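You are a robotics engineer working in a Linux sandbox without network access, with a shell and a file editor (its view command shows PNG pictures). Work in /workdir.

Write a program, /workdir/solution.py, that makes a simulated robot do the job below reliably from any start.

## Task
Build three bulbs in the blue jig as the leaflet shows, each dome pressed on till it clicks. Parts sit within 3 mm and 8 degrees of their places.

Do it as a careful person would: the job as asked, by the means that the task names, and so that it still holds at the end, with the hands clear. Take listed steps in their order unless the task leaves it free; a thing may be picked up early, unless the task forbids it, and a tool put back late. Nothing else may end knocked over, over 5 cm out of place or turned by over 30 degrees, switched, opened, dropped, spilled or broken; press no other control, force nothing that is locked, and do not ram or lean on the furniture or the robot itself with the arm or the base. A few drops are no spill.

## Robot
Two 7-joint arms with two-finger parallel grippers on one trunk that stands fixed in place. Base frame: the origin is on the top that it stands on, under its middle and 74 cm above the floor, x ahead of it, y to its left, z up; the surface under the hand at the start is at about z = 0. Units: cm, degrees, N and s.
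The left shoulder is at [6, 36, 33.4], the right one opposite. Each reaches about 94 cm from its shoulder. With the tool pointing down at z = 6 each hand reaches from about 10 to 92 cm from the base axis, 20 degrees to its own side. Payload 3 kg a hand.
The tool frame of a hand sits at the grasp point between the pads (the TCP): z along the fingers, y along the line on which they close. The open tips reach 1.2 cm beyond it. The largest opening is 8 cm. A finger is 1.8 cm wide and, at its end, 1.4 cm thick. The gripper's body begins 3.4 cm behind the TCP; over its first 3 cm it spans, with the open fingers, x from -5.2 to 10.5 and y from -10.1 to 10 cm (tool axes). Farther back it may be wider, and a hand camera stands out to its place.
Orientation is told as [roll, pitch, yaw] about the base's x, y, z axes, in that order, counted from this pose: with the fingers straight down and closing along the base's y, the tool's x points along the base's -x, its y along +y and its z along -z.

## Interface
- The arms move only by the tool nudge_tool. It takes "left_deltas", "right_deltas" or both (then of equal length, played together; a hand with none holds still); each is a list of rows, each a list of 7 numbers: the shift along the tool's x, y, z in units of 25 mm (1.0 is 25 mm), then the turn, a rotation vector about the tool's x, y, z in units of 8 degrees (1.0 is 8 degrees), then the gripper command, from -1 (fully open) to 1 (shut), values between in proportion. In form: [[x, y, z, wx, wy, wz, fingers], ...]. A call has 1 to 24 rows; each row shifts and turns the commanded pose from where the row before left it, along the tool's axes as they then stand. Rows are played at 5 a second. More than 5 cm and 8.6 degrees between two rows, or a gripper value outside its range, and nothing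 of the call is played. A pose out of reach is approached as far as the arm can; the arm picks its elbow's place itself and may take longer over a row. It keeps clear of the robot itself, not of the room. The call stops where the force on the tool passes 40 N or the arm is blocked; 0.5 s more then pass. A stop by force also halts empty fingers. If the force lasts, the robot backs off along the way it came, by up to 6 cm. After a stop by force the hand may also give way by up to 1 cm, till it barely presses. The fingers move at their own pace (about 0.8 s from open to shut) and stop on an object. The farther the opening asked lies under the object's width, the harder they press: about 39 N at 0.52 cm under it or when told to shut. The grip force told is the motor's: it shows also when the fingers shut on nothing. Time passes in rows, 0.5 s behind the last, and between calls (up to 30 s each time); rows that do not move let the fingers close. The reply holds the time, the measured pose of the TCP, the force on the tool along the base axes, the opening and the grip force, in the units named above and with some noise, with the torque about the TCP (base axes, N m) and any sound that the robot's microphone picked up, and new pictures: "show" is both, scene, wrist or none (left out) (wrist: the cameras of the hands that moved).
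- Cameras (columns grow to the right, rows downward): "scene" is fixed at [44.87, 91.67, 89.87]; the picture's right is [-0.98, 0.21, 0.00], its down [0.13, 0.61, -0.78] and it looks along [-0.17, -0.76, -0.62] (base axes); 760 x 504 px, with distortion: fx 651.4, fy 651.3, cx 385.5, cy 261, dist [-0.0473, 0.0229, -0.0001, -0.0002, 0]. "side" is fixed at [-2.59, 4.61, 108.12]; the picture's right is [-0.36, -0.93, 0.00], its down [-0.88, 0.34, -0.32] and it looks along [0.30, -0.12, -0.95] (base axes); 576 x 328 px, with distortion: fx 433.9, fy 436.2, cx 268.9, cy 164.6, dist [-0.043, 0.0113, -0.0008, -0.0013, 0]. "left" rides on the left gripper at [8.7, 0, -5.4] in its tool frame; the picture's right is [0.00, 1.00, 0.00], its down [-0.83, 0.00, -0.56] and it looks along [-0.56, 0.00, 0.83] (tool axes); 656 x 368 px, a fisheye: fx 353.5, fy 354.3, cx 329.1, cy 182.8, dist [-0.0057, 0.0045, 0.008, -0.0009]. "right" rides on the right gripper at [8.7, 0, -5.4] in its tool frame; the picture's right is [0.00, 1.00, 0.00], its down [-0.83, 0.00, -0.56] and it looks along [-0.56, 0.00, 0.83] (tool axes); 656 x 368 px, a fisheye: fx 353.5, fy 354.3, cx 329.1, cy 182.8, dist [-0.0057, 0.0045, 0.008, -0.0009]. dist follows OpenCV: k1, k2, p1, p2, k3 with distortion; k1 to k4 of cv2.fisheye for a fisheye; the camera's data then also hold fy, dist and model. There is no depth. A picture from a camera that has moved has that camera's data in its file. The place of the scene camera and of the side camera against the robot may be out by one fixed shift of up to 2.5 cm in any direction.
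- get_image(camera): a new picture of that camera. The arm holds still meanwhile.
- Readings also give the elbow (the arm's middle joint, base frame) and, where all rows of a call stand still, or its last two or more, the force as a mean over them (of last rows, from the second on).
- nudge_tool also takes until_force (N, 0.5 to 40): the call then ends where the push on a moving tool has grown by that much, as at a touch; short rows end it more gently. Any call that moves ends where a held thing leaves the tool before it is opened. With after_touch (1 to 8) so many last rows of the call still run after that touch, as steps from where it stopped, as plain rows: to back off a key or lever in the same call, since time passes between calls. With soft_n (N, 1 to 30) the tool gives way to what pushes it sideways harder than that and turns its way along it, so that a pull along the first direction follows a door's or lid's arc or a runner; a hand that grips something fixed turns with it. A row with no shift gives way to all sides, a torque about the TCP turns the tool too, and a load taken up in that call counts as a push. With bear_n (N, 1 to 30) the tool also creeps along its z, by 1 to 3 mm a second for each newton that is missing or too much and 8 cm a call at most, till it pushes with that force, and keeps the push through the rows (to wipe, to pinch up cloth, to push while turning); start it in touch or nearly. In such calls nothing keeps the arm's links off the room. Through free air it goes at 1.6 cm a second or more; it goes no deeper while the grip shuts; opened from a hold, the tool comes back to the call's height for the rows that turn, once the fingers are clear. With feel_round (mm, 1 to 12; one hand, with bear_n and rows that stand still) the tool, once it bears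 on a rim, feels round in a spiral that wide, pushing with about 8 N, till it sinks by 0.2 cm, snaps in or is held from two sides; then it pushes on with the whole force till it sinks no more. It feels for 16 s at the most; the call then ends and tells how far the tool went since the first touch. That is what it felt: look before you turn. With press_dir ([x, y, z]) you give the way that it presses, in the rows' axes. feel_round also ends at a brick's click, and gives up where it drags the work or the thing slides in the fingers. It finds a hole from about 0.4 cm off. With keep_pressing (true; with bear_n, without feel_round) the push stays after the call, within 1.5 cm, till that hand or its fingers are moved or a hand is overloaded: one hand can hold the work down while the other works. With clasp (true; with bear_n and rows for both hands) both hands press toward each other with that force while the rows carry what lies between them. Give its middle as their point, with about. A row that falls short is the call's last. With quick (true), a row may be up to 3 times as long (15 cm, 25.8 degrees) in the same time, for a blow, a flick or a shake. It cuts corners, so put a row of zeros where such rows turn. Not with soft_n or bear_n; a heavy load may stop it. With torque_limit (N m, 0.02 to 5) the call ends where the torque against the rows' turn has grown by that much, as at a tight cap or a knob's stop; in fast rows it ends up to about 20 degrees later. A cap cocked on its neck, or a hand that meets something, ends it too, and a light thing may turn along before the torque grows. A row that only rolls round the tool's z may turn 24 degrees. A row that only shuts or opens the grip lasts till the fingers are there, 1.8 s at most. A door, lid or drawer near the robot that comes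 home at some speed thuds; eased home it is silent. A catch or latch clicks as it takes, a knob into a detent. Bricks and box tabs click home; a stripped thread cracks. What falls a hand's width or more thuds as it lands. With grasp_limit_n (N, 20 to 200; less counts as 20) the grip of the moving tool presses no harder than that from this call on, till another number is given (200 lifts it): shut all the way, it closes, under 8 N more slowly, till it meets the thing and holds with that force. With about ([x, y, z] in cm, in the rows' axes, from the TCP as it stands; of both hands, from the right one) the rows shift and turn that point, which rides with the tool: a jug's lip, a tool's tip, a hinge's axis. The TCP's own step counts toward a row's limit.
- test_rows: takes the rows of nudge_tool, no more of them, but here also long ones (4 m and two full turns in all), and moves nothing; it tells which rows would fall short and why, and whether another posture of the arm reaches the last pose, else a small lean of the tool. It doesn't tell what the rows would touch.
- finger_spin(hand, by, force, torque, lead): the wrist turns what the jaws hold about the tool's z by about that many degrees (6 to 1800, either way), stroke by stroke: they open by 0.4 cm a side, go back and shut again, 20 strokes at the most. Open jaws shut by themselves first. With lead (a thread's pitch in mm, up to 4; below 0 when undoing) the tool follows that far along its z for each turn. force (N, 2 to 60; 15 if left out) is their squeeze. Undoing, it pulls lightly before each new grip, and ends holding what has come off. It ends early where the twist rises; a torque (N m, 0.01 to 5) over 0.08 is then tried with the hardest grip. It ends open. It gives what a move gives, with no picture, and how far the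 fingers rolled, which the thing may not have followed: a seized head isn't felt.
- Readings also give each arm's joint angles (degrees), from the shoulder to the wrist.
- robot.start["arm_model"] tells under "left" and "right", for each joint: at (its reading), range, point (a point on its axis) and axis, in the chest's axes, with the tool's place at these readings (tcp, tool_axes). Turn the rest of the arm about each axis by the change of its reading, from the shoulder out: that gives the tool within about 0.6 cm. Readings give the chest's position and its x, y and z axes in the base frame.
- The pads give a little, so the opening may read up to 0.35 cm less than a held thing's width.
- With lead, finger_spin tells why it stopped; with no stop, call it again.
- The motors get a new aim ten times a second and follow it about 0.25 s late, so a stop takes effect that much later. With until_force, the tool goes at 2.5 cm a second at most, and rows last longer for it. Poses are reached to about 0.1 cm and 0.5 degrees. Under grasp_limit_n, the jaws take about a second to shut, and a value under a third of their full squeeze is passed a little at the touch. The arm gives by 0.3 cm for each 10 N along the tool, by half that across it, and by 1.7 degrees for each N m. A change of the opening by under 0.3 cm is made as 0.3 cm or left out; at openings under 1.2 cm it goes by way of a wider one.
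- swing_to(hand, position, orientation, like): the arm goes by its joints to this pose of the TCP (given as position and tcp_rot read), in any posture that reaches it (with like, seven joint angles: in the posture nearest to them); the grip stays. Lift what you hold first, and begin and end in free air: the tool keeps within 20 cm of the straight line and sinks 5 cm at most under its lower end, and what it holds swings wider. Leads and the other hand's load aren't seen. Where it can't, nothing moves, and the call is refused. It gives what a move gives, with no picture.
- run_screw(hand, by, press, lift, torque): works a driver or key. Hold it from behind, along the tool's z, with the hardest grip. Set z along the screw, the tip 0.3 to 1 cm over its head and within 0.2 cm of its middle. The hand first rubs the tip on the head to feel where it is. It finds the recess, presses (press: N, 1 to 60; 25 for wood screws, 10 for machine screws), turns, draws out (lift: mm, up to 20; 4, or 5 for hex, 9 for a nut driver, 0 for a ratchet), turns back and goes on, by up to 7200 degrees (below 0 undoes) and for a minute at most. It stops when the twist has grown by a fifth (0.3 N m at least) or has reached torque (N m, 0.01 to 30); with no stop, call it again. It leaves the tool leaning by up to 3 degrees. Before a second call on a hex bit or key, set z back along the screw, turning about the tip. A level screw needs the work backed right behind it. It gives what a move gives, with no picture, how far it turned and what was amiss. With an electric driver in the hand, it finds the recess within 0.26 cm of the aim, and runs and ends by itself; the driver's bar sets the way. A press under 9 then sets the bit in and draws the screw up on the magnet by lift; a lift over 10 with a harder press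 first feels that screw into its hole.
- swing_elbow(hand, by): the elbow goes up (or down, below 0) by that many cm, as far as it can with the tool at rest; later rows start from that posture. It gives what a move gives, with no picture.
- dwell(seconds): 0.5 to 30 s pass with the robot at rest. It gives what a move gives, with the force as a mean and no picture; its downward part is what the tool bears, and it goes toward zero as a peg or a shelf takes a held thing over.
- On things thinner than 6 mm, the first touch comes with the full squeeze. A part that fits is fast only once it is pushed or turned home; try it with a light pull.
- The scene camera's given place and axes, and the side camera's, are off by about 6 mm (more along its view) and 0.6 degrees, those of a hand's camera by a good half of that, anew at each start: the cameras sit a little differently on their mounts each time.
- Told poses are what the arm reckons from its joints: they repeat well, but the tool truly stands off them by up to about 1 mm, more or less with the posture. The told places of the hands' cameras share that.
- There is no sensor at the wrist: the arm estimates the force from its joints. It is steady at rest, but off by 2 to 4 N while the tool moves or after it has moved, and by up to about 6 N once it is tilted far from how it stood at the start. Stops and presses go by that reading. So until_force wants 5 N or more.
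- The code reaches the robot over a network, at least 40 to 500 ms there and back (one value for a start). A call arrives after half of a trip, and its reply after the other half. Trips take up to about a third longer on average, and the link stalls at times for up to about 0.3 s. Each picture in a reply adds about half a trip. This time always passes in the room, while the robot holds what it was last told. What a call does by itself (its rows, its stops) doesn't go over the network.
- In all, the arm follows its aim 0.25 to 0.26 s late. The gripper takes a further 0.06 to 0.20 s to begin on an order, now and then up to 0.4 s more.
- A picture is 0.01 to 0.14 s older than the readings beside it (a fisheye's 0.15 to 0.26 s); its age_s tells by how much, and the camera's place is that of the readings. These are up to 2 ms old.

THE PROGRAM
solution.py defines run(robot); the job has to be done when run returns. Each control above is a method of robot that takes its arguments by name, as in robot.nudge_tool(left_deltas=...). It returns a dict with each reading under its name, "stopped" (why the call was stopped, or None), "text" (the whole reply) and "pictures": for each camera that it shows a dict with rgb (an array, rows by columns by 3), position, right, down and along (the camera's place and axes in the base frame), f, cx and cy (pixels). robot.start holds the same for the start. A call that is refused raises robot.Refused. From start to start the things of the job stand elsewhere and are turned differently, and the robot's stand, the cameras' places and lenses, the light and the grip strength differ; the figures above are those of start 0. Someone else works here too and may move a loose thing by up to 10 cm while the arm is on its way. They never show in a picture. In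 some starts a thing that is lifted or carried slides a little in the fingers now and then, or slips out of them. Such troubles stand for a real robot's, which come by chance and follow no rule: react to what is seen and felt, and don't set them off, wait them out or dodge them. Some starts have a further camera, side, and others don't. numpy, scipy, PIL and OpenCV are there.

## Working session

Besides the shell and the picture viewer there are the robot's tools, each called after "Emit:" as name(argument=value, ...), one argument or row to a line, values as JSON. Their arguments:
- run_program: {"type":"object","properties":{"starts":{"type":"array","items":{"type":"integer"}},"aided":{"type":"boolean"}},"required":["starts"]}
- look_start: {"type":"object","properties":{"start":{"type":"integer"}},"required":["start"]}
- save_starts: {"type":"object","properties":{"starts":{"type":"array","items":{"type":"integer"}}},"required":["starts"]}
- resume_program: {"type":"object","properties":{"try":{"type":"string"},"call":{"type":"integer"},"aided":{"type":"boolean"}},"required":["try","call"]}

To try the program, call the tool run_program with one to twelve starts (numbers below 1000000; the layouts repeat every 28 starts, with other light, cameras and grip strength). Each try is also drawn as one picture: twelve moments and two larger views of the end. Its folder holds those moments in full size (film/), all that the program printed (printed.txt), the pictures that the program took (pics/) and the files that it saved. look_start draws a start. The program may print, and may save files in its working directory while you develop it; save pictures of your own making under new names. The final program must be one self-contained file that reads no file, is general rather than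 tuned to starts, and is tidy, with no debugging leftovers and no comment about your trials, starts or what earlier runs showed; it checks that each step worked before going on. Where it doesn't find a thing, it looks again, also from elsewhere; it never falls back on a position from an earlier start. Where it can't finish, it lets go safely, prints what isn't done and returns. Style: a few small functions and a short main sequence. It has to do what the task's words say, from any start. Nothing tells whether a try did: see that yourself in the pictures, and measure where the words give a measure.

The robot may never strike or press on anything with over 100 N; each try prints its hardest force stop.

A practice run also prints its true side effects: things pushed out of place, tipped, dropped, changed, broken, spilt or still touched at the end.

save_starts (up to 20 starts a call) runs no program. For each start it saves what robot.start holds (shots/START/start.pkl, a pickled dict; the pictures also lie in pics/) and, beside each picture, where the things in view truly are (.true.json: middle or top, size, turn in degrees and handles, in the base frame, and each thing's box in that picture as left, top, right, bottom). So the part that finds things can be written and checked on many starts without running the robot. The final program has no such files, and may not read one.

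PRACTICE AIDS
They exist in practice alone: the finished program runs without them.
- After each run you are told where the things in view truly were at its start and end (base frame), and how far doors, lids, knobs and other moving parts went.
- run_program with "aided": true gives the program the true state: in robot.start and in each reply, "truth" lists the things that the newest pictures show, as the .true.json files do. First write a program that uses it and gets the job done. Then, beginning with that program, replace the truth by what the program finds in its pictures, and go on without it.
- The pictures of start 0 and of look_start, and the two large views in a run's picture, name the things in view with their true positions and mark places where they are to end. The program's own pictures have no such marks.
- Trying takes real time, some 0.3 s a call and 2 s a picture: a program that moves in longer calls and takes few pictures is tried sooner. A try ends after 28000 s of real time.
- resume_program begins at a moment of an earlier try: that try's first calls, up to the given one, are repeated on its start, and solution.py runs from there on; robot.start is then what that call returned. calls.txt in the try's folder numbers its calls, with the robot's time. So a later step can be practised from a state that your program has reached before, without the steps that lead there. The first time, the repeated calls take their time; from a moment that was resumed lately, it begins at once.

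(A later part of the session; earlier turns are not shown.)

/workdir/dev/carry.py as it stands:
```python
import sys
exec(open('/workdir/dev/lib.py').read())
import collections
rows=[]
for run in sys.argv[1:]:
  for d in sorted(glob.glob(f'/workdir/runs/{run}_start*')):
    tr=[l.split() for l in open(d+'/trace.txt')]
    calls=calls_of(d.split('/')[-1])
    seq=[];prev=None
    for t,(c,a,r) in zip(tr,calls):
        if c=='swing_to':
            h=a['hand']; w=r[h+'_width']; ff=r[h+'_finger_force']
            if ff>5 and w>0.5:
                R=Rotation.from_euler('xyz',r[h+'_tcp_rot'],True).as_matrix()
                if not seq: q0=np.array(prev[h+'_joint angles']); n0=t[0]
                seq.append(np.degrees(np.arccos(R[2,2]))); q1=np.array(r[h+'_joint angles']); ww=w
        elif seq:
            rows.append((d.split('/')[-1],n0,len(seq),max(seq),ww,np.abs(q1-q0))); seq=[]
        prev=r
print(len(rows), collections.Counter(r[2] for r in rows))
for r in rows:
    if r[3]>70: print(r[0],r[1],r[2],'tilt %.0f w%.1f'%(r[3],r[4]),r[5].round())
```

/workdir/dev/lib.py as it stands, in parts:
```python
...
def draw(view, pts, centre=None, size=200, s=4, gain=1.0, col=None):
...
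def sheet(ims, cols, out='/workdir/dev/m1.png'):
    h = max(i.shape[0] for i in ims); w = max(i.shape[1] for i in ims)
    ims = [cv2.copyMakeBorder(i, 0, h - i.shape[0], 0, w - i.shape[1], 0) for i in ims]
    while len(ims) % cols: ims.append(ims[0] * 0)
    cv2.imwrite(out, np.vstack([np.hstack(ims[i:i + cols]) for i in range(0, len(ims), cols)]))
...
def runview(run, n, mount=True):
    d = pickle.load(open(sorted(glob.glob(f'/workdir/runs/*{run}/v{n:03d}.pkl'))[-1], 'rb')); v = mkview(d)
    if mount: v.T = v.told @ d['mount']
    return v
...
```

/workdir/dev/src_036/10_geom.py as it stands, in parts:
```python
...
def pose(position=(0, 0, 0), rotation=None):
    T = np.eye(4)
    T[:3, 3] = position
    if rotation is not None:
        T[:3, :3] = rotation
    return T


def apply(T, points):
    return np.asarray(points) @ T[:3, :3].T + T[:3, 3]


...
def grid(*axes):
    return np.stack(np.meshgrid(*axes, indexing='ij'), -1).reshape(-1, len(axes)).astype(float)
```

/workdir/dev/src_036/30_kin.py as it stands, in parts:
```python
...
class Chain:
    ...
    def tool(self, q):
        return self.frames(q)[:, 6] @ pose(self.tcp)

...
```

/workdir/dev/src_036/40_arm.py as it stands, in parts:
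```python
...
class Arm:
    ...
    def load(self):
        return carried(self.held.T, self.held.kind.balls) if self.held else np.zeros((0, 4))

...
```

```bash
cd /workdir && cat src/40_arm.py
```

```text
# ---------------------------------------------------------------- moving an arm

LOOSE_HEIGHT = 7.4      # no loose part stands higher
TRAVEL_MARGIN = 1.5
PARKED = np.array([-80, -10, 0, 105, 0, 65, 0.0])       # folded away, high and to the arm's own side


class Stuck(Exception):
    """A step can't be done as it was planned."""


class Impasse(Exception):
    """The job can't go on."""


class Refusal(Stuck):
    """The robot has refused a call, and nothing has moved."""


def hide_fingers(view, tool, opening):
    for section in ([(-0.25, 1.4), (1.6, 1.4), (-0.25, -1.0), (1.9, -0.5)],
                    [(0, -0.5), (1.8, -0.3), (2.9, -2.0), (2.9, -3.4), (0.6, -3.4)]):
        corners = np.array([(x, opening / 2 + y, z) for y, z in section for x in (-1.15, 1.15)])
        for side in (1, -1):
            view.hide(apply(tool, corners * [1, side, 1]))


class Arm:
    def __init__(self, robot, reading, name):
        self.robot, self.reading, self.name = robot, reading, name
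        self.chain = Chain(reading['arm_model'][name], self.told('chest position'))
        self.base = self.chain.shoulder * [1, 1, 0]
        self.side = np.sign(self.base[1])
        self.keep_out = [drum(pose(self.base * [1, side, 1] - back * X), 10.45, (-5, height))   # for the hands
                         for side in (1, -1) for back, height in ((0, 18), (2.5, 14))]
        self.camera = inv(self.tool) @ View(reading['pictures'][name]).told
        self.mount = np.eye(4)              # how the camera really sits against its told place
        self.calibrated = False
        self.sent, self.opening = self.tool, 8.0        # what was last commanded
        self.held = None                    # the part between the fingers, its pose in the tool's frame
        self.other = None
        self.sounds = []
        self.trail = []                     # postures that the arm has come by
        self.failed = []                    # postures that it didn't get to
        self.refused = []                   # pairs of postures between which it wouldn't swing
        self.chance = np.random.default_rng(0)

    def told(self, key):
        return np.array(self.reading[key], float)

    @property
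    def tool(self):
        angles = self.told(self.name + '_tcp_rot')
        return pose(self.told(self.name + '_position'), Rotation.from_euler('xyz', angles, True).as_matrix() @ DOWN)

    @property
    def joints(self):
        return self.told(self.name + '_joint angles')

    @property
    def width(self):
        return float(self.reading[self.name + '_width'])

    @property
    def holds(self):
        return self.held is not None and self.width > 0.5

    def heard(self, sound):
        return any(sound in heard for heard in self.sounds)

    def call(self, control, **arguments):
        try:
            reply = getattr(self.robot, control)(**arguments)
        except self.robot.Refused as refusal:
            raise Refusal(f'{control} was refused: {refusal}') from None
        self.reading.update(reply)
        self.sounds += [str(reply['heard'])] if reply.get('heard') else []
        return reply

    def nudge(self, steps, **options):
        grip = float(np.clip(1 - self.opening / 4, -1, 1))
        rows = [[float(v) for v in np.r_[step[:3] / 2.5, step[3:] / 8]] + [grip] for step in steps]
        return self.call('nudge_tool', **{self.name + '_deltas': rows}, **options)

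    def move(self, T, stride=1.5, within=0.25, **options):
        """Goes to T in a straight line. With until_force, it tells whether it has touched something."""
        distance, angle = gap(self.sent, T)
        n = int(np.clip(np.ceil(max(distance / stride, angle / 5)), 1, 24))
        way = [between(self.sent, T, i / n) for i in range(n + 1)]
        steps = [inv(a) @ b for a, b in zip(way, way[1:])]
        reply = self.nudge([np.r_[step[:3, 3], rotvec(step[:3, :3])] for step in steps], **options)
        touched = bool(reply['stopped']) and 'until_force' in options
        short = reply['stopped'] or any('out of reach' in key for key in reply) or gap(self.tool, T)[0] > 1.2
        self.sent = self.tool if short else T
        if self.held and not self.holds:
            raise Stuck(f'the {self.held.kind.name} has slipped out of the fingers')
        if not touched and (reply['stopped'] or gap(self.sent, T)[0] > within):
            raise Stuck(f"the {self.name} hand didn't get to its place")
        return touched

    def grip(self, opening, force=25):
        self.opening = opening
        if self.nudge([np.zeros(6)], grasp_limit_n=force)['stopped']:
            self.sent = self.tool

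    def look(self):
        self.call('dwell', seconds=0.5)
        view = View(self.call('get_image', camera=self.name)['pictures'][self.name])
        view.T = view.told @ self.mount
        return view

    def hide_robot(self, view):
        hide_fingers(view, self.tool, self.width)
        view.hide_balls(np.vstack([self.chain.balls(self.joints)[0, :15], self.other.balls(self.other.joints)]))
        for base in (self.base, self.other.base):
            view.hide(base + np.vstack([circle(7, 0), circle(5.5, 14), grid([-14, -2], [-9.5, 9.5], [0, 2])]))
        view.hide(np.vstack([circle(5, 0), circle(5, 5)]))
        view.hide(grid([-12, 7.6], [-3, 3], [8, 11]))

    @property
    def load(self):
        return carried(self.held.T, self.held.kind.balls) if self.held else np.zeros((0, 4))

    def balls(self, q):
        hand = carried(self.chain.tool(q)[0], PALM[PALM[:, 3] > 1])
        return np.vstack([self.chain.balls(q)[0], hand, balls_of(self.chain.tool(q)[:, :3, 3], 5)])

    def leeway(self, q, hand, solids, other):
        """The room that each posture has to spare against the robot, and with its links against the solids."""
        links = self.chain.balls(q)
        fore = np.concatenate([links[:, LINK_BALLS[:, 0] >= 4], carried(self.chain.tool(q), hand)], 1)
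        bulky = fore[:, fore[0, :, 3] > 1]
        return np.min([clearance(links[:, 7:], solids) - 2, lowest(links[:, 7:]) - 1, clearance(fore, self.keep_out),
                       apart(bulky, links[:, LINK_BALLS[:, 0] <= 1]) - 3,
                       apart(np.concatenate([links[:, 5:13], bulky], 1), self.other.balls(other)[None]) - 4.5], 0)

    def posture(self, poses, hand, solids, least=0):
        """The easiest posture at the first of the poses from which the tool can pass through all, and its cost."""
        q = self.chain.postures(poses[-1], 6)
        cost = np.abs(q[:, [2, 4]]).sum(1) / 150 + np.abs(q - self.joints).max(1) / 200
        for failed in self.failed:
            cost += 6 * (np.abs(q - failed)[:, :6].max(1) < 30)
        order = np.argsort(cost + np.maximum(14 - self.chain.slack(q), 0) / 4)
        for batch in filter(len, (order[:6], order[6:60:2])):
            at, slack, leeway = q[batch], 99.0, 99.0
            for T in poses[::-1]:
                at, there = self.chain.follow(at, T)
                slack = np.minimum(slack, self.chain.slack(at) * there)
                leeway = np.minimum(leeway, self.leeway(at, hand, solids, PARKED))
            total = cost[batch] + np.maximum(14 - slack, 0) / 4 + np.maximum(2 - leeway, 0)
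            total[(slack < 2.5) | (leeway < least)] = np.inf
            if np.isfinite(total.min()):
                return at[total.argmin()], total.min()
        return None, np.inf

    def room(self, q, solids, ends, extra):
        """The room to spare in each posture on the way.

        Away from the ends, the hand keeps above all loose parts and up to extra farther from all things."""
        tools, hand = self.chain.tool(q), hand_balls(self.width)
        balls = carried(tools, np.vstack([hand, self.load]))
        away = cdist(tools[:, :2, 3], ends[:, :2]).min(1) - 7
        gaps = np.minimum(clearance(balls, solids), lowest(balls) - LOOSE_HEIGHT * (away > 0))
        return np.minimum(gaps - TRAVEL_MARGIN - np.clip(away / 6, 0, extra),
                          self.leeway(q, hand, solids, self.other.joints) + 0.7)

    def can_swing(self, a, b, *setting):
        """Whether the tool keeps near enough to the straight line from a to b, and the way is clear.

        The way may be as tight as its ends; from a very tight end, it has to lead straight into the free."""
        if any(np.abs(np.r_[a, b] - pair).max() < 10 for pair in self.refused):
            return False
        q = np.linspace(a, b, int(np.abs(b - a).max() / 1.5) + 3)
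        way = self.chain.tool(q)[:, :3, 3]
        chord = np.linspace(way[0], way[-1], 30)
        if cdist(way, chord).min(1).max() > 16 or way[:, 2].min() < min(way[0, 2], way[-1, 2]) - 3.5:
            return False
        room = self.room(q, *setting)
        gained = np.minimum(np.maximum.accumulate(room), np.maximum.accumulate(room[::-1])[::-1])
        return (room + 0.1 > np.maximum(min(room[0], room[-1], 0), np.minimum(gained, -0.8))).all()

    def waypoints(self, ends):
        """Postures by way of which the arm might get from the one end to the other."""
        tools = self.chain.tool(ends)
        raised = [self.chain.follow(ends, pose(shift) @ tools, lever, 6)[0] for shift, lever in (
            (4 * Z, 25), (9 * Z, 25), (9 * Z, 2), (17 * Z, 10), (30 * Z, 5), ([10, 0, 10], 10), ([-10, 0, 10], 10),
            ([8, 20 * self.side, 14], 5), ([5, -20 * self.side, 14], 5))]
        hubs = [[q1, -25, 0, 125, 0, 80, q7] for q1 in range(-90, 91, 45) for q7 in (-100, 20)]
        middles = ends.mean(0) + grid([0], [-25, 0], [0], [-25, -50], [0], [0, 30], [0])
        return self.chain.limited(np.vstack([*raised, hubs, middles, *self.trail[-10:]]))

    def short_way(self, ends, setting):
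        """The shortest chain of clear swings by the waypoints, or None."""
        nodes = self.waypoints(ends)
        nodes = np.vstack([ends, nodes[self.room(nodes, *setting) > -0.1]])
        places = self.chain.tool(nodes)[:, :3, 3]
        cost, clear = 1 + cdist(nodes, nodes, 'chebyshev') / 90 + cdist(places, places) / 25, set()
        for _ in range(300):
            before = dijkstra(cost, indices=1, return_predecessors=True)[1]
            path = [0]
            while path[-1] not in (1, -9999):
                path.append(before[path[-1]])
            if path[-1] != 1:
                break
            for i, j in set(zip(path, path[1:])) - clear:
                if not self.can_swing(nodes[i], nodes[j], *setting):
                    cost[i, j] = cost[j, i] = 0
                    break
                clear.add((i, j))
            else:
                return list(nodes[path[1:]])
        return None

    def grow(self, tree, target, setting):
        """Carries the nearest of the tree's ways on toward the target while it is clear. Whether it gets there."""
        way = tree[cdist([way[-1] for way in tree], [target]).argmin()]
        q = np.linspace(way[-1], target, int(np.abs(target - way[-1]).max() / 1.5) + 3)
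        room = np.minimum(self.room(q, *setting), 0)
        steps = np.cumprod(room + 0.03 > np.maximum.accumulate(room)).sum()
        if steps > 2:
            tree.append(way + list(q[steps - 1:0:-12][::-1]))
        return steps == len(q)

    def winding_way(self, ends, setting):
        """A chain of clear swings, or None: from each end, ways grow at random till two of them meet."""
        trees = [[[end]] for end in ends]
        for i in range(400):
            near, far = trees[i % 2], trees[1 - i % 2]
            target = near[self.chance.integers(len(near))][-1] + self.chance.normal(0, 40, 7)
            self.grow(near, self.chain.limited(target), setting)
            if self.grow(far, near[-1][-1], setting):
                return self.straightened(trees[0][-1] + trees[1][-1][::-1], setting)
        return None

    def straightened(self, way, setting):
        for i in range(len(way) - 1, 0, -1):
            if self.can_swing(way[0], way[i], *setting):
                rest = self.straightened(way[i:], setting) if way[i + 1:] else []
                return None if rest is None else [way[i]] + rest
        return None

    def route(self, goal, solids):
        """Postures that lead to the goal by clear swings."""
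        ends = np.array([self.joints, goal])
        for extra in (3, 0):
            setting = solids, self.chain.tool(ends)[:, :3, 3], extra
            way = self.short_way(ends, setting) or min(
                filter(None, (self.winding_way(ends, setting) for _ in range(3))), key=len, default=None)
            if way:
                return way
        self.failed.append(goal)
        raise Stuck('there is no clear way')

    def swing(self, q, T, depth=0):
        """A swing that is refused is made in two halves, as the robot won't turn its wrist over at once with a load."""
        angles = Rotation.from_matrix(T[:3, :3] @ DOWN).as_euler('xyz', True)
        start = self.joints
        try:
            reply = self.call('swing_to', hand=self.name, position=T[:3, 3].tolist(), orientation=angles.tolist(),
                              like=q.tolist())
        except Refusal:
            middle = (q + start) / 2
            if depth > 4 or np.abs(q - middle).max() < 6:
                raise
            self.swing(middle, self.chain.tool(middle)[0], depth + 1)
            return self.swing(q, T, depth + 1)
        self.trail.append(start)
        arrived = not reply['stopped'] and gap(self.tool, T)[0] < 0.5
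        self.sent = T if arrived else self.tool
        if not arrived or self.held and not self.holds:
            raise Stuck(f"the {self.name} arm was stopped on its way")

    def travel(self, q, solids, T=None):
        """Swings to the posture q, which has the tool at T.

        Where a swing is refused or ends in another posture than planned, it finds a new way from there."""
        for _ in range(8):
            *way, _ = self.route(q, solids)
            try:
                for posture in way:
                    self.swing(posture, self.chain.tool(posture)[0])
                    if np.abs(self.joints - posture).max() > 7:
                        break
                else:
                    posture = q
                    return self.swing(q, self.chain.tool(q)[0] if T is None else T)
            except Refusal:
                if np.abs(self.joints - q).max() < 15:
                    break
            self.refused.append(np.r_[self.joints, posture])
        self.failed.append(q)
        raise Stuck(f'the {self.name} arm finds no way')

    @property
    def parked(self):
        return bool(np.abs(self.joints - PARKED).max() < 10)

    def park(self, solids):
        if not self.parked:
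            self.travel(PARKED, solids)

    def viewpoint(self, point, distance, solids, dislike):
        """The handiest posture and tool pose from which the camera looks at the point, and their cost."""
        outward = yaw_of(point - self.base)
        level_lean = np.degrees(np.arcsin(-self.camera[0, 2]))
        options = []
        for swivel, tilt, bearing in grid(range(-150, 181, 30), [0, 12, 24, 34], range(0, 360, 60)):
            if tilt or not bearing:
                R = turn(turn(Z, outward + swivel + bearing) @ Y, tilt) @ pointing(outward + swivel, level_lean)
                options.append((dislike(swivel, tilt, R), pose(point - R @ apply(self.camera, distance * Z), R)))
        best, hand = (8.0, None, None), hand_balls(self.width)
        for extra, T in sorted(options, key=lambda option: option[0]):
            if extra > best[0] - 0.7:
                break
            if clearance(carried(T, hand), solids + [level(LOOSE_HEIGHT)]) > TRAVEL_MARGIN + 0.3:
                q, cost = self.posture([T], hand, solids)
                if cost + extra < best[0] and self.sees(q, T, point):
                    best = cost + extra, q, T
        return best

    def sees(self, q, T, point):
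        """Whether no part of the robot stands in the line of sight."""
        sight = balls_of(np.linspace(apply(T, self.camera[:3, 3]), point, 12)[1:], 1.0)[None]
        others = np.vstack([self.chain.balls(q)[0, :13], self.other.balls(PARKED)])
        bases = [drum(pose(arm.base), 6.5, (0, 15)) for arm in (self, self.other)]
        return min(apart(sight, others[None])[0], clearance(sight, bases + MAST)[0]) > 0
```

```bash
cd /workdir && awk '$1>=128 && $1<=165' runs/041_start349/trace.txt | cut -c1-170; grep -n "REFUSED" runs/041_start349/log.txt | cut -c1-330 | head -12
```

```text
 128  238.2 inspect l swing off2 T[24.76 -8.56 12.26][ 19.9  30.2 -65.1] w7.25 F [-1. -1. -0.] [ 63.  26.   5. 113.  -2.  75.   1.]  
 129  239.3 inspect l dwell  T[24.77 -8.59 12.26][ 19.9  30.3 -65. ] w7.25 F [-0. -1.  0.]   
 130  239.3 inspect l get_i  T[24.77 -8.59 12.26][ 19.9  30.3 -65. ] w7.25 F [-0. -1.  0.]   
 131  244.4 pick r nudge n1 g7.80 grasp=25 T[ 15.92 -92.1   54.42][-13.9 -16.8 -79.1] w7.78 F [1. 1. 1.]   
 132  247.9 pick l swing off0 T[48.22 35.96 46.3 ][-0.   0.1 19.8] w7.25 F [ 1. -0.  0.] [  0. -25.  -0. 125.   0.  80.  20.]  
 133  250.8 pick l swing off3 T[15.86 92.06 54.36][ 14.  -16.5  79.3] w7.25 F [-0.  1.  0.] [-77. -10.  -2. 105.  -1.  65.   1.]  
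 134  254.0 pick r swing off0 T[ 28.82 -42.01  24.71][-17.4  44.   41.2] w7.78 F [ 4. -2.  3.] [-30. -32.  38. 160. -12.  80. -40.]  
 135  255.5 pick r swing off0 T[ 20.7  -22.02  14.68][-17.7  43.9  41.3] w7.78 F [3. 1. 2.] [-16. -14.  63. 160.  11.  74. -11.]  
 136  258.1 pick r swing off3 T[27.9  15.34 24.11][-0.2 -0.  27. ] w7.78 F [2. 1. 1.] [ -6.  34.  79. 120. -39.  60.  67.]  
 137  260.0 pick r swing off2 T[22.88 -4.65 10.1 ][ 0.1 -0.1 27. ] w7.78 F [ 2.  1. -0.] [-36.  29.  84. 159. -61.  34.  77.]  
 138  261.0 pick r dwell  T[22.91 -4.61 10.12][ 0.1  0.  26.9] w7.78 F [ 2.  1. -0.]   
 139  261.0 pick r get_i  T[22.91 -4.61 10.12][ 0.1  0.  26.9] w7.78 F [ 2.  1. -0.]   
 140  261.9 pick r nudge n1 g7.80  T[23.09 -4.69 10.12][ 0.1  0.  27. ] w7.78 F [ 1.  1. -0.]   
 141  264.0 pick r nudge n4 g7.80 until=8 T[23.08 -4.69  6.47][ 0.   0.  26.9] w7.78 F [2. 0. 0.]   
 142  265.6 pick r nudge n1 g0.00 grasp=25 T[23.07 -4.69  6.47][ 0.   0.  26.9] w5.67 F [1. 0. 0.]   
 143  266.7 pick r nudge n3 g0.00  T[23.05 -4.69 10.16][ 0.  0. 27.] w5.67 F [-1. -1. -0.]   
 144  298.2  r swing off2 T[13.92 17.42 31.04][48.7  2.3 39. ] w5.67 F [ 0.  1. -1.] [-22.  44.  93. 144. -56.   8.  70.]  
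 145  299.4  r swing off3 T[10.73 21.96 44.76][73.1  6.5 39.2] w5.67 F [ 2.  2. -2.] [-15.  53.  97. 137. -53.  -4.  67.]  
 146  301.2  r swing off5 T[11.2  22.75 57.53][  44.8 -104.7 -125.7] w5.53 F [1. 2. 1.] [ -7.  64. 101. 130. -52. -15.  63.]  
 147  302.7  r swing off4 T[31.92 30.13 47.84][ 76.1 -26.   43.3] w5.49 F [-2.  3. -2.] [ -5.  55.  82. 109. -66.  -5.  54.]  
 148  304.1  r swing off3 T[57.83 24.75 45.04][ 38.6 -60.5  50.2] w5.49 F [-1.  2. -1.] [ -2.  46.  60.  87. -86.   4.  50.]  
 149  308.6  r swing off2 T[53.43 16.69 41.16][-31.8 -74.  128.1] w5.49 F [-2.  3. -1.] [  13.   17.   28.  103. -102.   -5.   -6.]  
 150  310.1  r swing off8 T[53.45  7.65 45.26][  70.3   61.8 -151.7] w5.49 F [-2.  2.  1.] [  12.    2.   20.  112. -110.   -9.  -35.]  
 151  311.6  r swing off3 T[52.14 -3.01 50.37][  80.2   30.4 -127.1] w5.49 F [-2.  2. -0.] [  25.  -12.   -1.  119. -123.  -14.  -57.]  
 152  314.8  r swing off0 T[ 35.06 -28.63  41.55][ 78.7 -12.  -32.8] w5.49 F [-0.  1. -1.] [  56.  -70.  -66.  152. -161.  -31. -164.]  
 153  316.8  r swing off0 T[ 37.71 -34.71  25.74][ 40.4  -8.  -63. ] w5.47 F [0. 2. 1.] [  42.  -29.  -63.  152. -158.  -28. -154.]  
 154  318.8  r swing off2 T[ 29.21 -46.72  10.76][ -0.1   0.1 -89.9] w5.47 F [-0.  0.  3.] [  26.   11.  -58.  152. -156.  -24. -144.]  
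 155  319.8 insert r dwell  T[ 29.21 -46.74  10.76][ -0.1   0.1 -89.8] w5.47 F [-1.  0.  3.]   
 156  319.8 insert r get_i  T[ 29.21 -46.74  10.76][ -0.1   0.1 -89.8] w5.47 F [-1.  0.  3.]   
 157  321.6 recover r dwell  T[ 29.21 -46.74  10.76][ -0.1   0.1 -89.8] w5.47 F [-1.  0.  2.]   
 158  323.1 recover r nudge n4 g0.00  T[ 29.23 -46.8   15.35][ -0.1   0.1 -89.8] w5.47 F [-0.  1. -1.]   
 159  324.8 set_down r swing off2 T[ 33.06 -50.05  18.5 ][  0.5 -14.3 -92.1] w5.47 F [0. 1. 0.] [  88.   16. -121.  150. -156.  -28. -141.]  
 160  327.0 set_down r swing off2 T[ 44.07 -53.4   16.36][  24.5  -28.6 -157.9] w5.47 F [-0.  1.  0.] [  54.   16.  -89.  146. -120.  -14. -105.]  
 161  328.3 set_down r swing off2 T[ 47.66 -56.97  15.39][-33.7  27.3 155.8] w5.47 F [ 2.  0. -0.] [  38.   16.  -73.  144. -102.   -7.  -88.]  
 162  329.6 set_down r swing off2 T[ 49.24 -61.26  14.25][-32.8  19.3 118.3] w5.47 F [0. 0. 2.] [ 19.  16. -56. 142. -81.   1. -73.]  
 163  333.3 set_down r swing off0 T[ 46.15 -67.99   9.11][ -0.1  -0.1 -29.9] w5.47 F [0. 1. 1.] [-44.  19.   6. 135.  -4.  26.  -6.]  
 164  334.4 set_down r dwell  T[ 46.15 -67.99   9.08][ -0.1  -0.1 -29.9] w5.47 F [0. 1. 1.]   
 165  334.4 set_down r get_i  T[ 46.15 -67.99   9.08][ -0.1  -0.1 -29.9] w5.47 F [0. 1. 1.]   
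64: 143  266.7  REFUSED swing_to right from T[23.05 -4.69 10.16][ 0.  0. 27.] [-36.   27.8  84.3 159.  -59.6  32.6  75.7] to [11.21 22.77 57.54] [ -7.14  63.27 100.45 128.67 -56.16 -14.8   67.49] other [-77.1 -10.1  -2.5 105.1  -0.8  65.1   0.6] w 5.67
65: 144  298.2  REFUSED swing_to right from T[13.92 17.42 31.04][48.7  2.3 39. ] [-21.7  44.2  92.7 144.1 -55.9   8.2  70.5] to [11.21 22.77 57.54] [ -7.14  63.27 100.45 128.67 -56.16 -14.8   67.49] other [-77.1 -10.1  -2.5 105.   -0.8  65.    0.6] w 5.67
66: 146  301.2  REFUSED swing_to right from T[11.2  22.75 57.53][  44.8 -104.7 -125.7] [ -7.1  63.9 101.1 129.6 -52.  -14.9  62.9] to [57.77 24.73 45.04] [ -2.83  47.13  63.01  86.52 -88.76   5.59  50.88] other [-77.1 -10.1  -2.5 105.1  -0.8  65.    0.6] w 5.53
67: 148  304.1  REFUSED swing_to right from T[57.83 24.75 45.04][ 38.6 -60.5  50.2] [ -1.6  45.5  60.5  86.6 -85.6   4.1  49.6] to [ 35.04 -28.61  41.57] [  56.03  -70.08  -66.37  152.19 -160.77  -31.   -163.8 ] other [-77.1 -10.1  -2.5 105.1  -0.8  65.    0.7] w 5.49
68: 148  304.1  REFUSED swing_to right from T[57.83 24.75 45.04][ 38.6 -60.5  50.2] [ -1.6  45.5  60.5  86.6 -85.6   4.1  49.6] to [52.11 -3.03 50.42] [  27.21  -12.29   -2.94  119.4  -123.18  -13.45  -57.1 ] other [-77.1 -10.1  -2.5 105.1  -0.8  65.    0.7] w 5.49
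69: 149  308.6  REFUSED swing_to right from T[53.43 16.69 41.16][-31.8 -74.  128.1] [  13.    16.6   28.5  103.4 -102.2   -4.7   -5.5] to [52.11 -3.03 50.42] [  27.21  -12.29   -2.94  119.4  -123.18  -13.45  -57.1 ] other [-77.1 -10.1  -2.5 105.1  -0.8  65.    0.6] w 5.49
70: 152  314.8  REFUSED swing_to right from T[ 35.06 -28.63  41.55][ 78.7 -12.  -32.8] [  56.2  -70.1  -66.3  152.1 -161.   -31.1 -163.5] to [ 29.24 -46.77  10.75] [  27.13   11.81  -59.76  152.1  -154.27  -24.04 -145.92] other [-77.1 -10.1  -2.6 105.1  -0.8  65.    0.6] w 5.49
78: 159  324.8        REFUSED swing_to right from T[ 33.06 -50.05  18.5 ][  0.5 -14.3 -92.1] [  87.7   15.7 -121.2  150.  -155.9  -27.5 -141. ] to [ 46.2  -67.99   9.05] [-44.23  19.32   5.27 134.47  -3.93  26.34  -5.63] other [-77.  -10.1  -2.6 105.1  -0.8  65.    0.6] w 5.47
79: 159  324.8        REFUSED swing_to right from T[ 33.06 -50.05  18.5 ][  0.5 -14.3 -92.1] [  87.7   15.7 -121.2  150.  -155.9  -27.5 -141. ] to [ 49.28 -61.25  14.21] [ 21.74  17.51 -57.96 142.24 -79.92  -0.58 -73.31] other [-77.  -10.1  -2.6 105.1  -0.8  65.    0.6] w 5.47
80: 160  327.0        REFUSED swing_to right from T[ 44.07 -53.4   16.36][  24.5  -28.6 -157.9] [  54.2   16.2  -88.7  145.6 -120.   -13.8 -105.1] to [ 49.28 -61.25  14.21] [ 21.74  17.51 -57.96 142.24 -79.92  -0.58 -73.31] other [-77.  -10.1  -2.6 105.1  -0.8  65.    0.6] w 5.47
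109: 223  454.3  REFUSED swing_to right from T[ 46.21 -67.96  10.07][  0.   -0.2 -29.9] [-33.8  17.7  -4.4 134.8   3.2  27.4 -10.9] to [ 49.   -59.55  26.53] [-107.76   21.53   85.36  122.43  155.07  -27.   -143.95] other [-76.8 -10.   -2.8 105.   -0.9  65.1   0.7] w 5.68
110: 224  458.1  REFUSED swing_to right from T[ 53.3  -71.91  18.34][  2.5 -38.3 -36.3] [-69.3  19.1  38.8 128.9  77.8   0.6 -75.7] to [ 49.   -59.55  26.53] [-107.76   21.53   85.36  122.43  155.07  -27.   -143.95] other [-76.8 -10.   -2.8 104.9  -0.9  65.1   0.7] w 5.68
```

```bash
cd /workdir && python3 dev/carry.py 029 032 035 036 040 041 | cut -c1-200; grep -c "" runs/041_start344/trace.txt; awk '$1>=126 && $1<=165' runs/041_start344/trace.txt | cut -c1-175
```

```text
930 Counter({2: 418, 1: 151, 4: 144, 3: 79, 5: 78, 6: 44, 7: 7, 9: 4, 8: 3, 10: 1, 11: 1})
029_start184 225 2 tilt 72 w5.7 [16.  7. 42.  9. 52. 65. 65.]
029_start185 125 6 tilt 72 w5.7 [ 15.  14.  59.  26.  98. 115.  86.]
029_start189 175 6 tilt 90 w0.8 [ 34.   9. 133.  48.  42.  33. 107.]
029_start192 180 1 tilt 72 w5.6 [17. 22.  1. 26. 58. 58. 32.]
035_start296 215 1 tilt 72 w5.7 [15. 35.  3. 52. 24. 85. 27.]
035_start304 164 1 tilt 73 w5.7 [20. 24.  0. 30. 52. 68.  5.]
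036_start325 348 2 tilt 72 w5.7 [18. 14. 14. 10. 61. 66. 44.]
041_start349 144 11 tilt 96 w5.5 [ 62.  16. 142.   7.  96.  56. 220.]
041_start353 128 5 tilt 72 w5.7 [ 13.  10.  49.  17.  93. 108.  85.]
041_start360 163 2 tilt 72 w5.6 [38. 28. 14. 32. 51. 61. 28.]
550
 126  314.0 inspect r swing off2 T[ 17.41 -21.98  16.15][-20.6  42.9  48.2] w3.42 F [-0. -0.  2.] [-57.  56.  97. 160. -38.  94.  41.]  
 127  315.3 inspect r swing off3 T[ 17.42 -21.98  12.14][-20.6  43.1  48.1] w3.42 F [-1. -1.  2.] [-52.  54.  87. 160. -43.  88.  41.]  
 128  316.7 inspect r dwell  T[ 17.41 -21.98  12.16][-20.4  43.1  48.1] w3.42 F [-1. -0.  2.]   
 129  316.7 inspect r get_i  T[ 17.41 -21.98  12.16][-20.4  43.1  48.1] w3.42 F [-1. -0.  2.]   
 130  326.0 pick l nudge n1 g3.94 grasp=25 T[15.83 92.08 54.35][ 14.  -16.8  79.3] w3.89 F [-1.  0.  2.]   
 131  329.1 pick r swing off0 T[ 42.9  -59.7   42.71][-24.2  32.7 -42. ] w3.42 F [-1. -2.  1.] [-66.  -3.  43. 108. -22. 107.  21.]  
 132  331.2 pick r swing off5 T[ 15.83 -92.14  54.4 ][-13.7 -16.4 -79. ] w3.42 F [-1.  1. -1.] [-85. -10.   5. 105.   1.  66.  -1.]  
 133  333.6 pick l swing off1 T[35.79 65.88 46.39][-0.1 -0.3 65.3] w3.89 F [1. 1. 2.] [-42. -25.  -3. 125.  -1.  80.  21.]  
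 134  337.1 pick l swing off1 T[35.79  6.19 46.24][  0.2  -0.1 -24.9] w3.89 F [1. 0. 1.] [ 46. -25.  -1. 125.  -1.  80.  21.]  
 135  339.4 pick l swing off0 T[ 31.7  -14.93  22.21][ -6.6  -3.9 -82.3] w3.89 F [-1.  2.  0.] [ 37.  10.  26. 126.  -0.  39. -20.]  
 136  341.4 pick l swing off1 T[ 22.88 -21.8   13.64][ -22.3   -9.3 -105. ] w3.89 F [-2.  2.  2.] [ 33.  28.  38. 126.   0.  19. -40.]  
 137  343.0 pick l swing off1 T[ 17.94 -24.46  11.67][ -31.9  -14.7 -112.7] w3.89 F [1. 2. 2.] [ 31.  36.  45. 126.  -0.   9. -50.]  
 138  344.6 recover l nudge n2 g3.94  T[ 17.87 -24.41  14.67][ -32.1  -14.7 -112.6] w3.89 F [1. 1. 3.]   
 139  353.4 inspect l swing off2 T[ 18.3  -24.57  12.73][-12.3  39.6   3.1] w3.89 F [-2.  0.  3.] [ 61.  32.   9. 109.  48.  53.  38.]  
 140  354.8 inspect l dwell  T[ 18.31 -24.57  12.73][-12.4  39.5   3. ] w3.89 F [-2.  0.  3.]   
 141  354.8 inspect l get_i  T[ 18.31 -24.57  12.73][-12.4  39.5   3. ] w3.89 F [-2.  0.  3.]   
 142  361.8 pick r nudge n1 g3.94 grasp=25 T[ 15.91 -92.09  54.37][-13.9 -16.4 -78.9] w3.92 F [-2. -1.  1.]   
 143  365.5 pick l swing off0 T[48.2  35.92 46.32][ 0.1 -0.1 20. ] w3.89 F [1. 1. 2.] [ -0. -25.   0. 125.   0.  80.  20.]  
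 144  368.7 pick l swing off3 T[15.89 92.01 54.33][ 13.8 -16.5  78.9] w3.89 F [0. 2. 1.] [-77. -10.  -2. 105.  -0.  65.   0.]  
 145  371.7 pick r swing off3 T[ 44.42 -57.2   30.37][ -5.3  44.4 -28.2] w3.92 F [-2. -0.  1.] [-60.  13.  40. 109. -16. 105.  14.]  
 146  375.1 pick r swing off2 T[ 13.72 -26.5   11.26][-30.1  54.6  52.3] w3.92 F [-1. -0.  1.] [-40.  35.  80. 164. -32.  84.  28.]  
 147  376.4 pick r dwell  T[ 13.71 -26.55  11.26][-30.   54.5  52.3] w3.92 F [-2. -0.  1.]   
 148  376.4 pick r get_i  T[ 13.71 -26.55  11.26][-30.   54.5  52.3] w3.92 F [-2. -0.  1.]   
 149  378.0 pick r nudge n1 g3.94  T[ 13.64 -26.68  11.26][-30.   54.5  52.3] w3.92 F [-2. -1.  2.]   
 150  382.9 pick r nudge n9 g3.94 until=8 T[ 13.66 -26.7    4.66][-30.4  54.5  52.4] w3.92 F [ 0. -0.  3.]   
 151  385.9 recover r nudge n5 g3.94  T[ 13.61 -26.66  11.81][-30.3  54.4  52.5] w3.92 F [-2. -2.  2.]   
 152  394.2 inspect r swing off3 T[ 17.49 -22.06  12.2 ][-20.4  43.3  47.5] w3.92 F [-2. -2.  2.] [ 59.  -5.  -9. 164.  -1.  68.   1.]  
 153  395.5 inspect r dwell  T[ 17.48 -22.08  12.2 ][-20.4  43.3  47.6] w3.92 F [-2. -2.  2.]   
 154  395.5 inspect r get_i  T[ 17.48 -22.08  12.2 ][-20.4  43.3  47.6] w3.92 F [-2. -2.  2.]   
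 155  403.9 pick l nudge n1 g3.94 grasp=25 T[15.91 92.02 54.36][ 13.9 -16.4  79. ] w3.89 F [0. 4. 2.]   
 156  406.0 pick r swing off2 T[ 25.49 -42.11  26.21][-20.4  43.1  47.5] w3.92 F [-1. -0.  3.] [ 36. -40. -25. 164. -36.  98. -18.]  
 157  410.2 pick r swing off4 T[ 15.9  -92.06  54.43][-13.9 -16.8 -79.2] w3.92 F [ 0.  2. -0.] [-76. -10.  -3. 105.  -1.  65.   0.]  
 158  413.8 pick l swing off0 T[48.2  35.85 46.29][ 0.4  0.2 20. ] w3.89 F [-3.  2.  2.] [ -0. -25.   1. 125.   0.  80.  20.]  
 159  416.8 pick l swing off1 T[ 23.49 -26.69  21.22][-28.5  54.9  49.9] w3.89 F [0. 1. 3.] [  8.  44.  67. 120.  52.  17.  64.]  
 160  418.6 pick l swing off0 T[ 13.56 -26.73  11.22][-28.7  55.   49.7] w3.89 F [-1.  2.  4.] [ 13.  70.  72. 123.  52.  -8.  49.]  
 161  419.9 pick l dwell  T[ 13.58 -26.72  11.24][-28.6  55.   49.6] w3.89 F [-1.  2.  4.]   
 162  419.9 pick l get_i  T[ 13.58 -26.72  11.24][-28.6  55.   49.6] w3.89 F [-1.  2.  4.]   
 163  421.6 pick l nudge n1 g3.94  T[ 13.73 -26.63  11.26][-29.7  54.6  51.5] w3.89 F [0. 1. 4.]   
 164  425.7 pick l nudge n9 g3.94 until=8 T[ 13.76 -26.63   2.84][-29.7  54.6  51.4] w3.89 F [-0.  2.  3.]   
 165  427.8 pick l nudge n1 g0.00 grasp=25 T[ 13.76 -26.62   2.8 ][-29.6  54.6  51.4] w1.73 F [0. 2. 3.]   /workdir/dev/carry.py:16: RuntimeWarning: invalid value encountered in arccos
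  seq.append(np.degrees(np.arccos(R[2,2]))); q1=np.array(r[h+'_joint angles']); ww=w
```

```bash
cd /workdir && python3 dev/brief.py 041 359 | head -12 | cut -c1-200; awk '$1>=84 && $1<=112' runs/041_start359/log.txt | cut -c1-230
```

```text
== 041_start359
 search
63 l driver (23,3) sN c5.5 m0.98 !-0.03
84 l driver (32,14) sN c12.3 !z2.15 <something is in the way to the driver> recover search
94 r driver (32,14) sN c13.1 !z2.29 <something is in the way to the driver> recover search
108 r driver (32,14) sN c17.3 m0.98 !0.43
128 r driver (47,22) sN c11.6 m0.89 !0.24 tNone t-23
152 r body (11,6) s0 c4.2 m0.88 REL[2 -3 2] !1.14 t0 t-28
176 l body (42,32) s1 c2.1 m0.93 REL[7 0 -8] !1.12 t-1
203 r dome (44,-11) sN c5.0 m0.73 !0.07
227 r body (33,-12) sN c7.7 m0.44 !-0.04 t45
248 l body (42,-9) s2 c1.5 m0.89 REL[3 1 -8] !1.13 t0
  84  174.0    pic 18 l T[36.63 14.54 12.07][-11.2  28.  -46.9]
  84  174.0  pick  <plan left <driver [31.76 13.75  0.45] yaw-149 tilt90.0 m1.00 d21> cost12.3 sockNone goal[46.17 20.95  0.  ] g[ 47.  47. -81.]>
  88  186.9    pic 19 l T[33.22 11.33 10.3 ][ 31.6 -18.1 117.9]
  88  186.9    REFIT driver True moved [ 0.13 -0.02  0.  ] err [ 0.01  0.02 -0.05] tilt 90.0/90 yaw -151/-150.0
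  90  193.1    ! row 9  F by as much  [33.29 11.24  2.15] w 2.54 
  90  193.1    STUCK something is in the way to the driver
  90  193.1  recover  
  91  195.2    search   [body driver plate dome] [33.29 11.24  2.15] 36
  91  195.2  inspect   <driver [31.89 13.73  0.45] yaw-151 tilt90.0 m1.00 d21>
  94  206.0    pic 20 l T[36.72 14.43 12.04][-11.4  28.2 -46.9]
  94  206.0  pick  <plan right <driver [31.77 13.74  0.45] yaw-149 tilt90.0 m1.00 d21> cost13.1 sockNone goal[46.17 20.95  0.  ] g[ 47.  47. -81.]>
 101  227.9    pic 21 r T[33.28 11.32 10.32][ 31.4 -17.8 117.8]
 101  227.9    REFIT driver True moved [ 0.11 -0.19  0.  ] err [ 0.03 -0.14 -0.05] tilt 90.0/90 yaw -150/-150.0
 103  234.1    ! row 9   F by as muc  [33.31 11.17  2.29] w 2.48 
 103  234.1    STUCK something is in the way to the driver
 103  234.1  recover  
 104  236.2    search   [body driver plate dome] [33.31 11.17  2.29] 36
 104  236.2  inspect   <driver [31.88 13.56  0.45] yaw-150 tilt90.0 m1.00 d21>
 108  253.8    pic 22 r T[32.11 11.47 12.9 ][-5.4  9.2 61. ]
 108  253.8  pick  <plan right <driver [31.81 13.57  0.45] yaw-150 tilt90.0 m1.00 d21> cost17.3 sockNone goal[46.92 22.25  0.45] g[ 69.  69. -69.]>
 112  272.7    pic 23 r T[32.73 11.91 10.13][  0.3  -0.  120.1]
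 112  272.7    REFIT driver True moved [ 0.03  0.   -0.  ] err [-0.01 -0.12 -0.05] tilt 90.0/90 yaw -150/-150.0
```

```bash
cd /workdir && python3 - <<'EOF'
exec(open('/workdir/dev/lib.py').read())
B=pickle.load(open('/workdir/runs/041_start359/bench.pkl','rb')); jig=B['jig']; print(jig)
ims=[]
for n in (18,19,23):
    v=runview('041_start359',n)
    T=pose([33.29,11.24,2.15],v.tool[:3,:3]) if n==19 else None
    R=runview('041_start359',19).tool[:3,:3]; T=pose([33.29,11.24,2.15],R)
    tips=apply(T,grid([-.9,.9],[-1.27,-2.67,1.27,2.67],[1.2]))
    pts=[apply(jig,grid([-12.45,12.45],[-2.97,2.97],[1.15])),apply(jig,grid([-14.7,14.7],[-1.15,1.15],[.32])),tips]
    ims.append(draw(v,pts,centre=np.array([31,11,0.5]),size=240,s=2.2,gain=1.3))
print(tips)
sheet(ims,3)
EOF
```

```text
[[ 0.    1.    0.   29.17]
 [-1.    0.    0.   -3.05]
 [ 0.    0.    1.    0.  ]
 [ 0.    0.    0.    1.  ]]
[[33.67 13.08  1.57]
 [34.86 13.8   1.57]
 [31.49 11.77  1.56]
 [30.29 11.04  1.56]
 [34.47 11.75  0.66]
 [35.67 12.47  0.67]
 [32.3  10.43  0.66]
 [31.1   9.71  0.65]]
```

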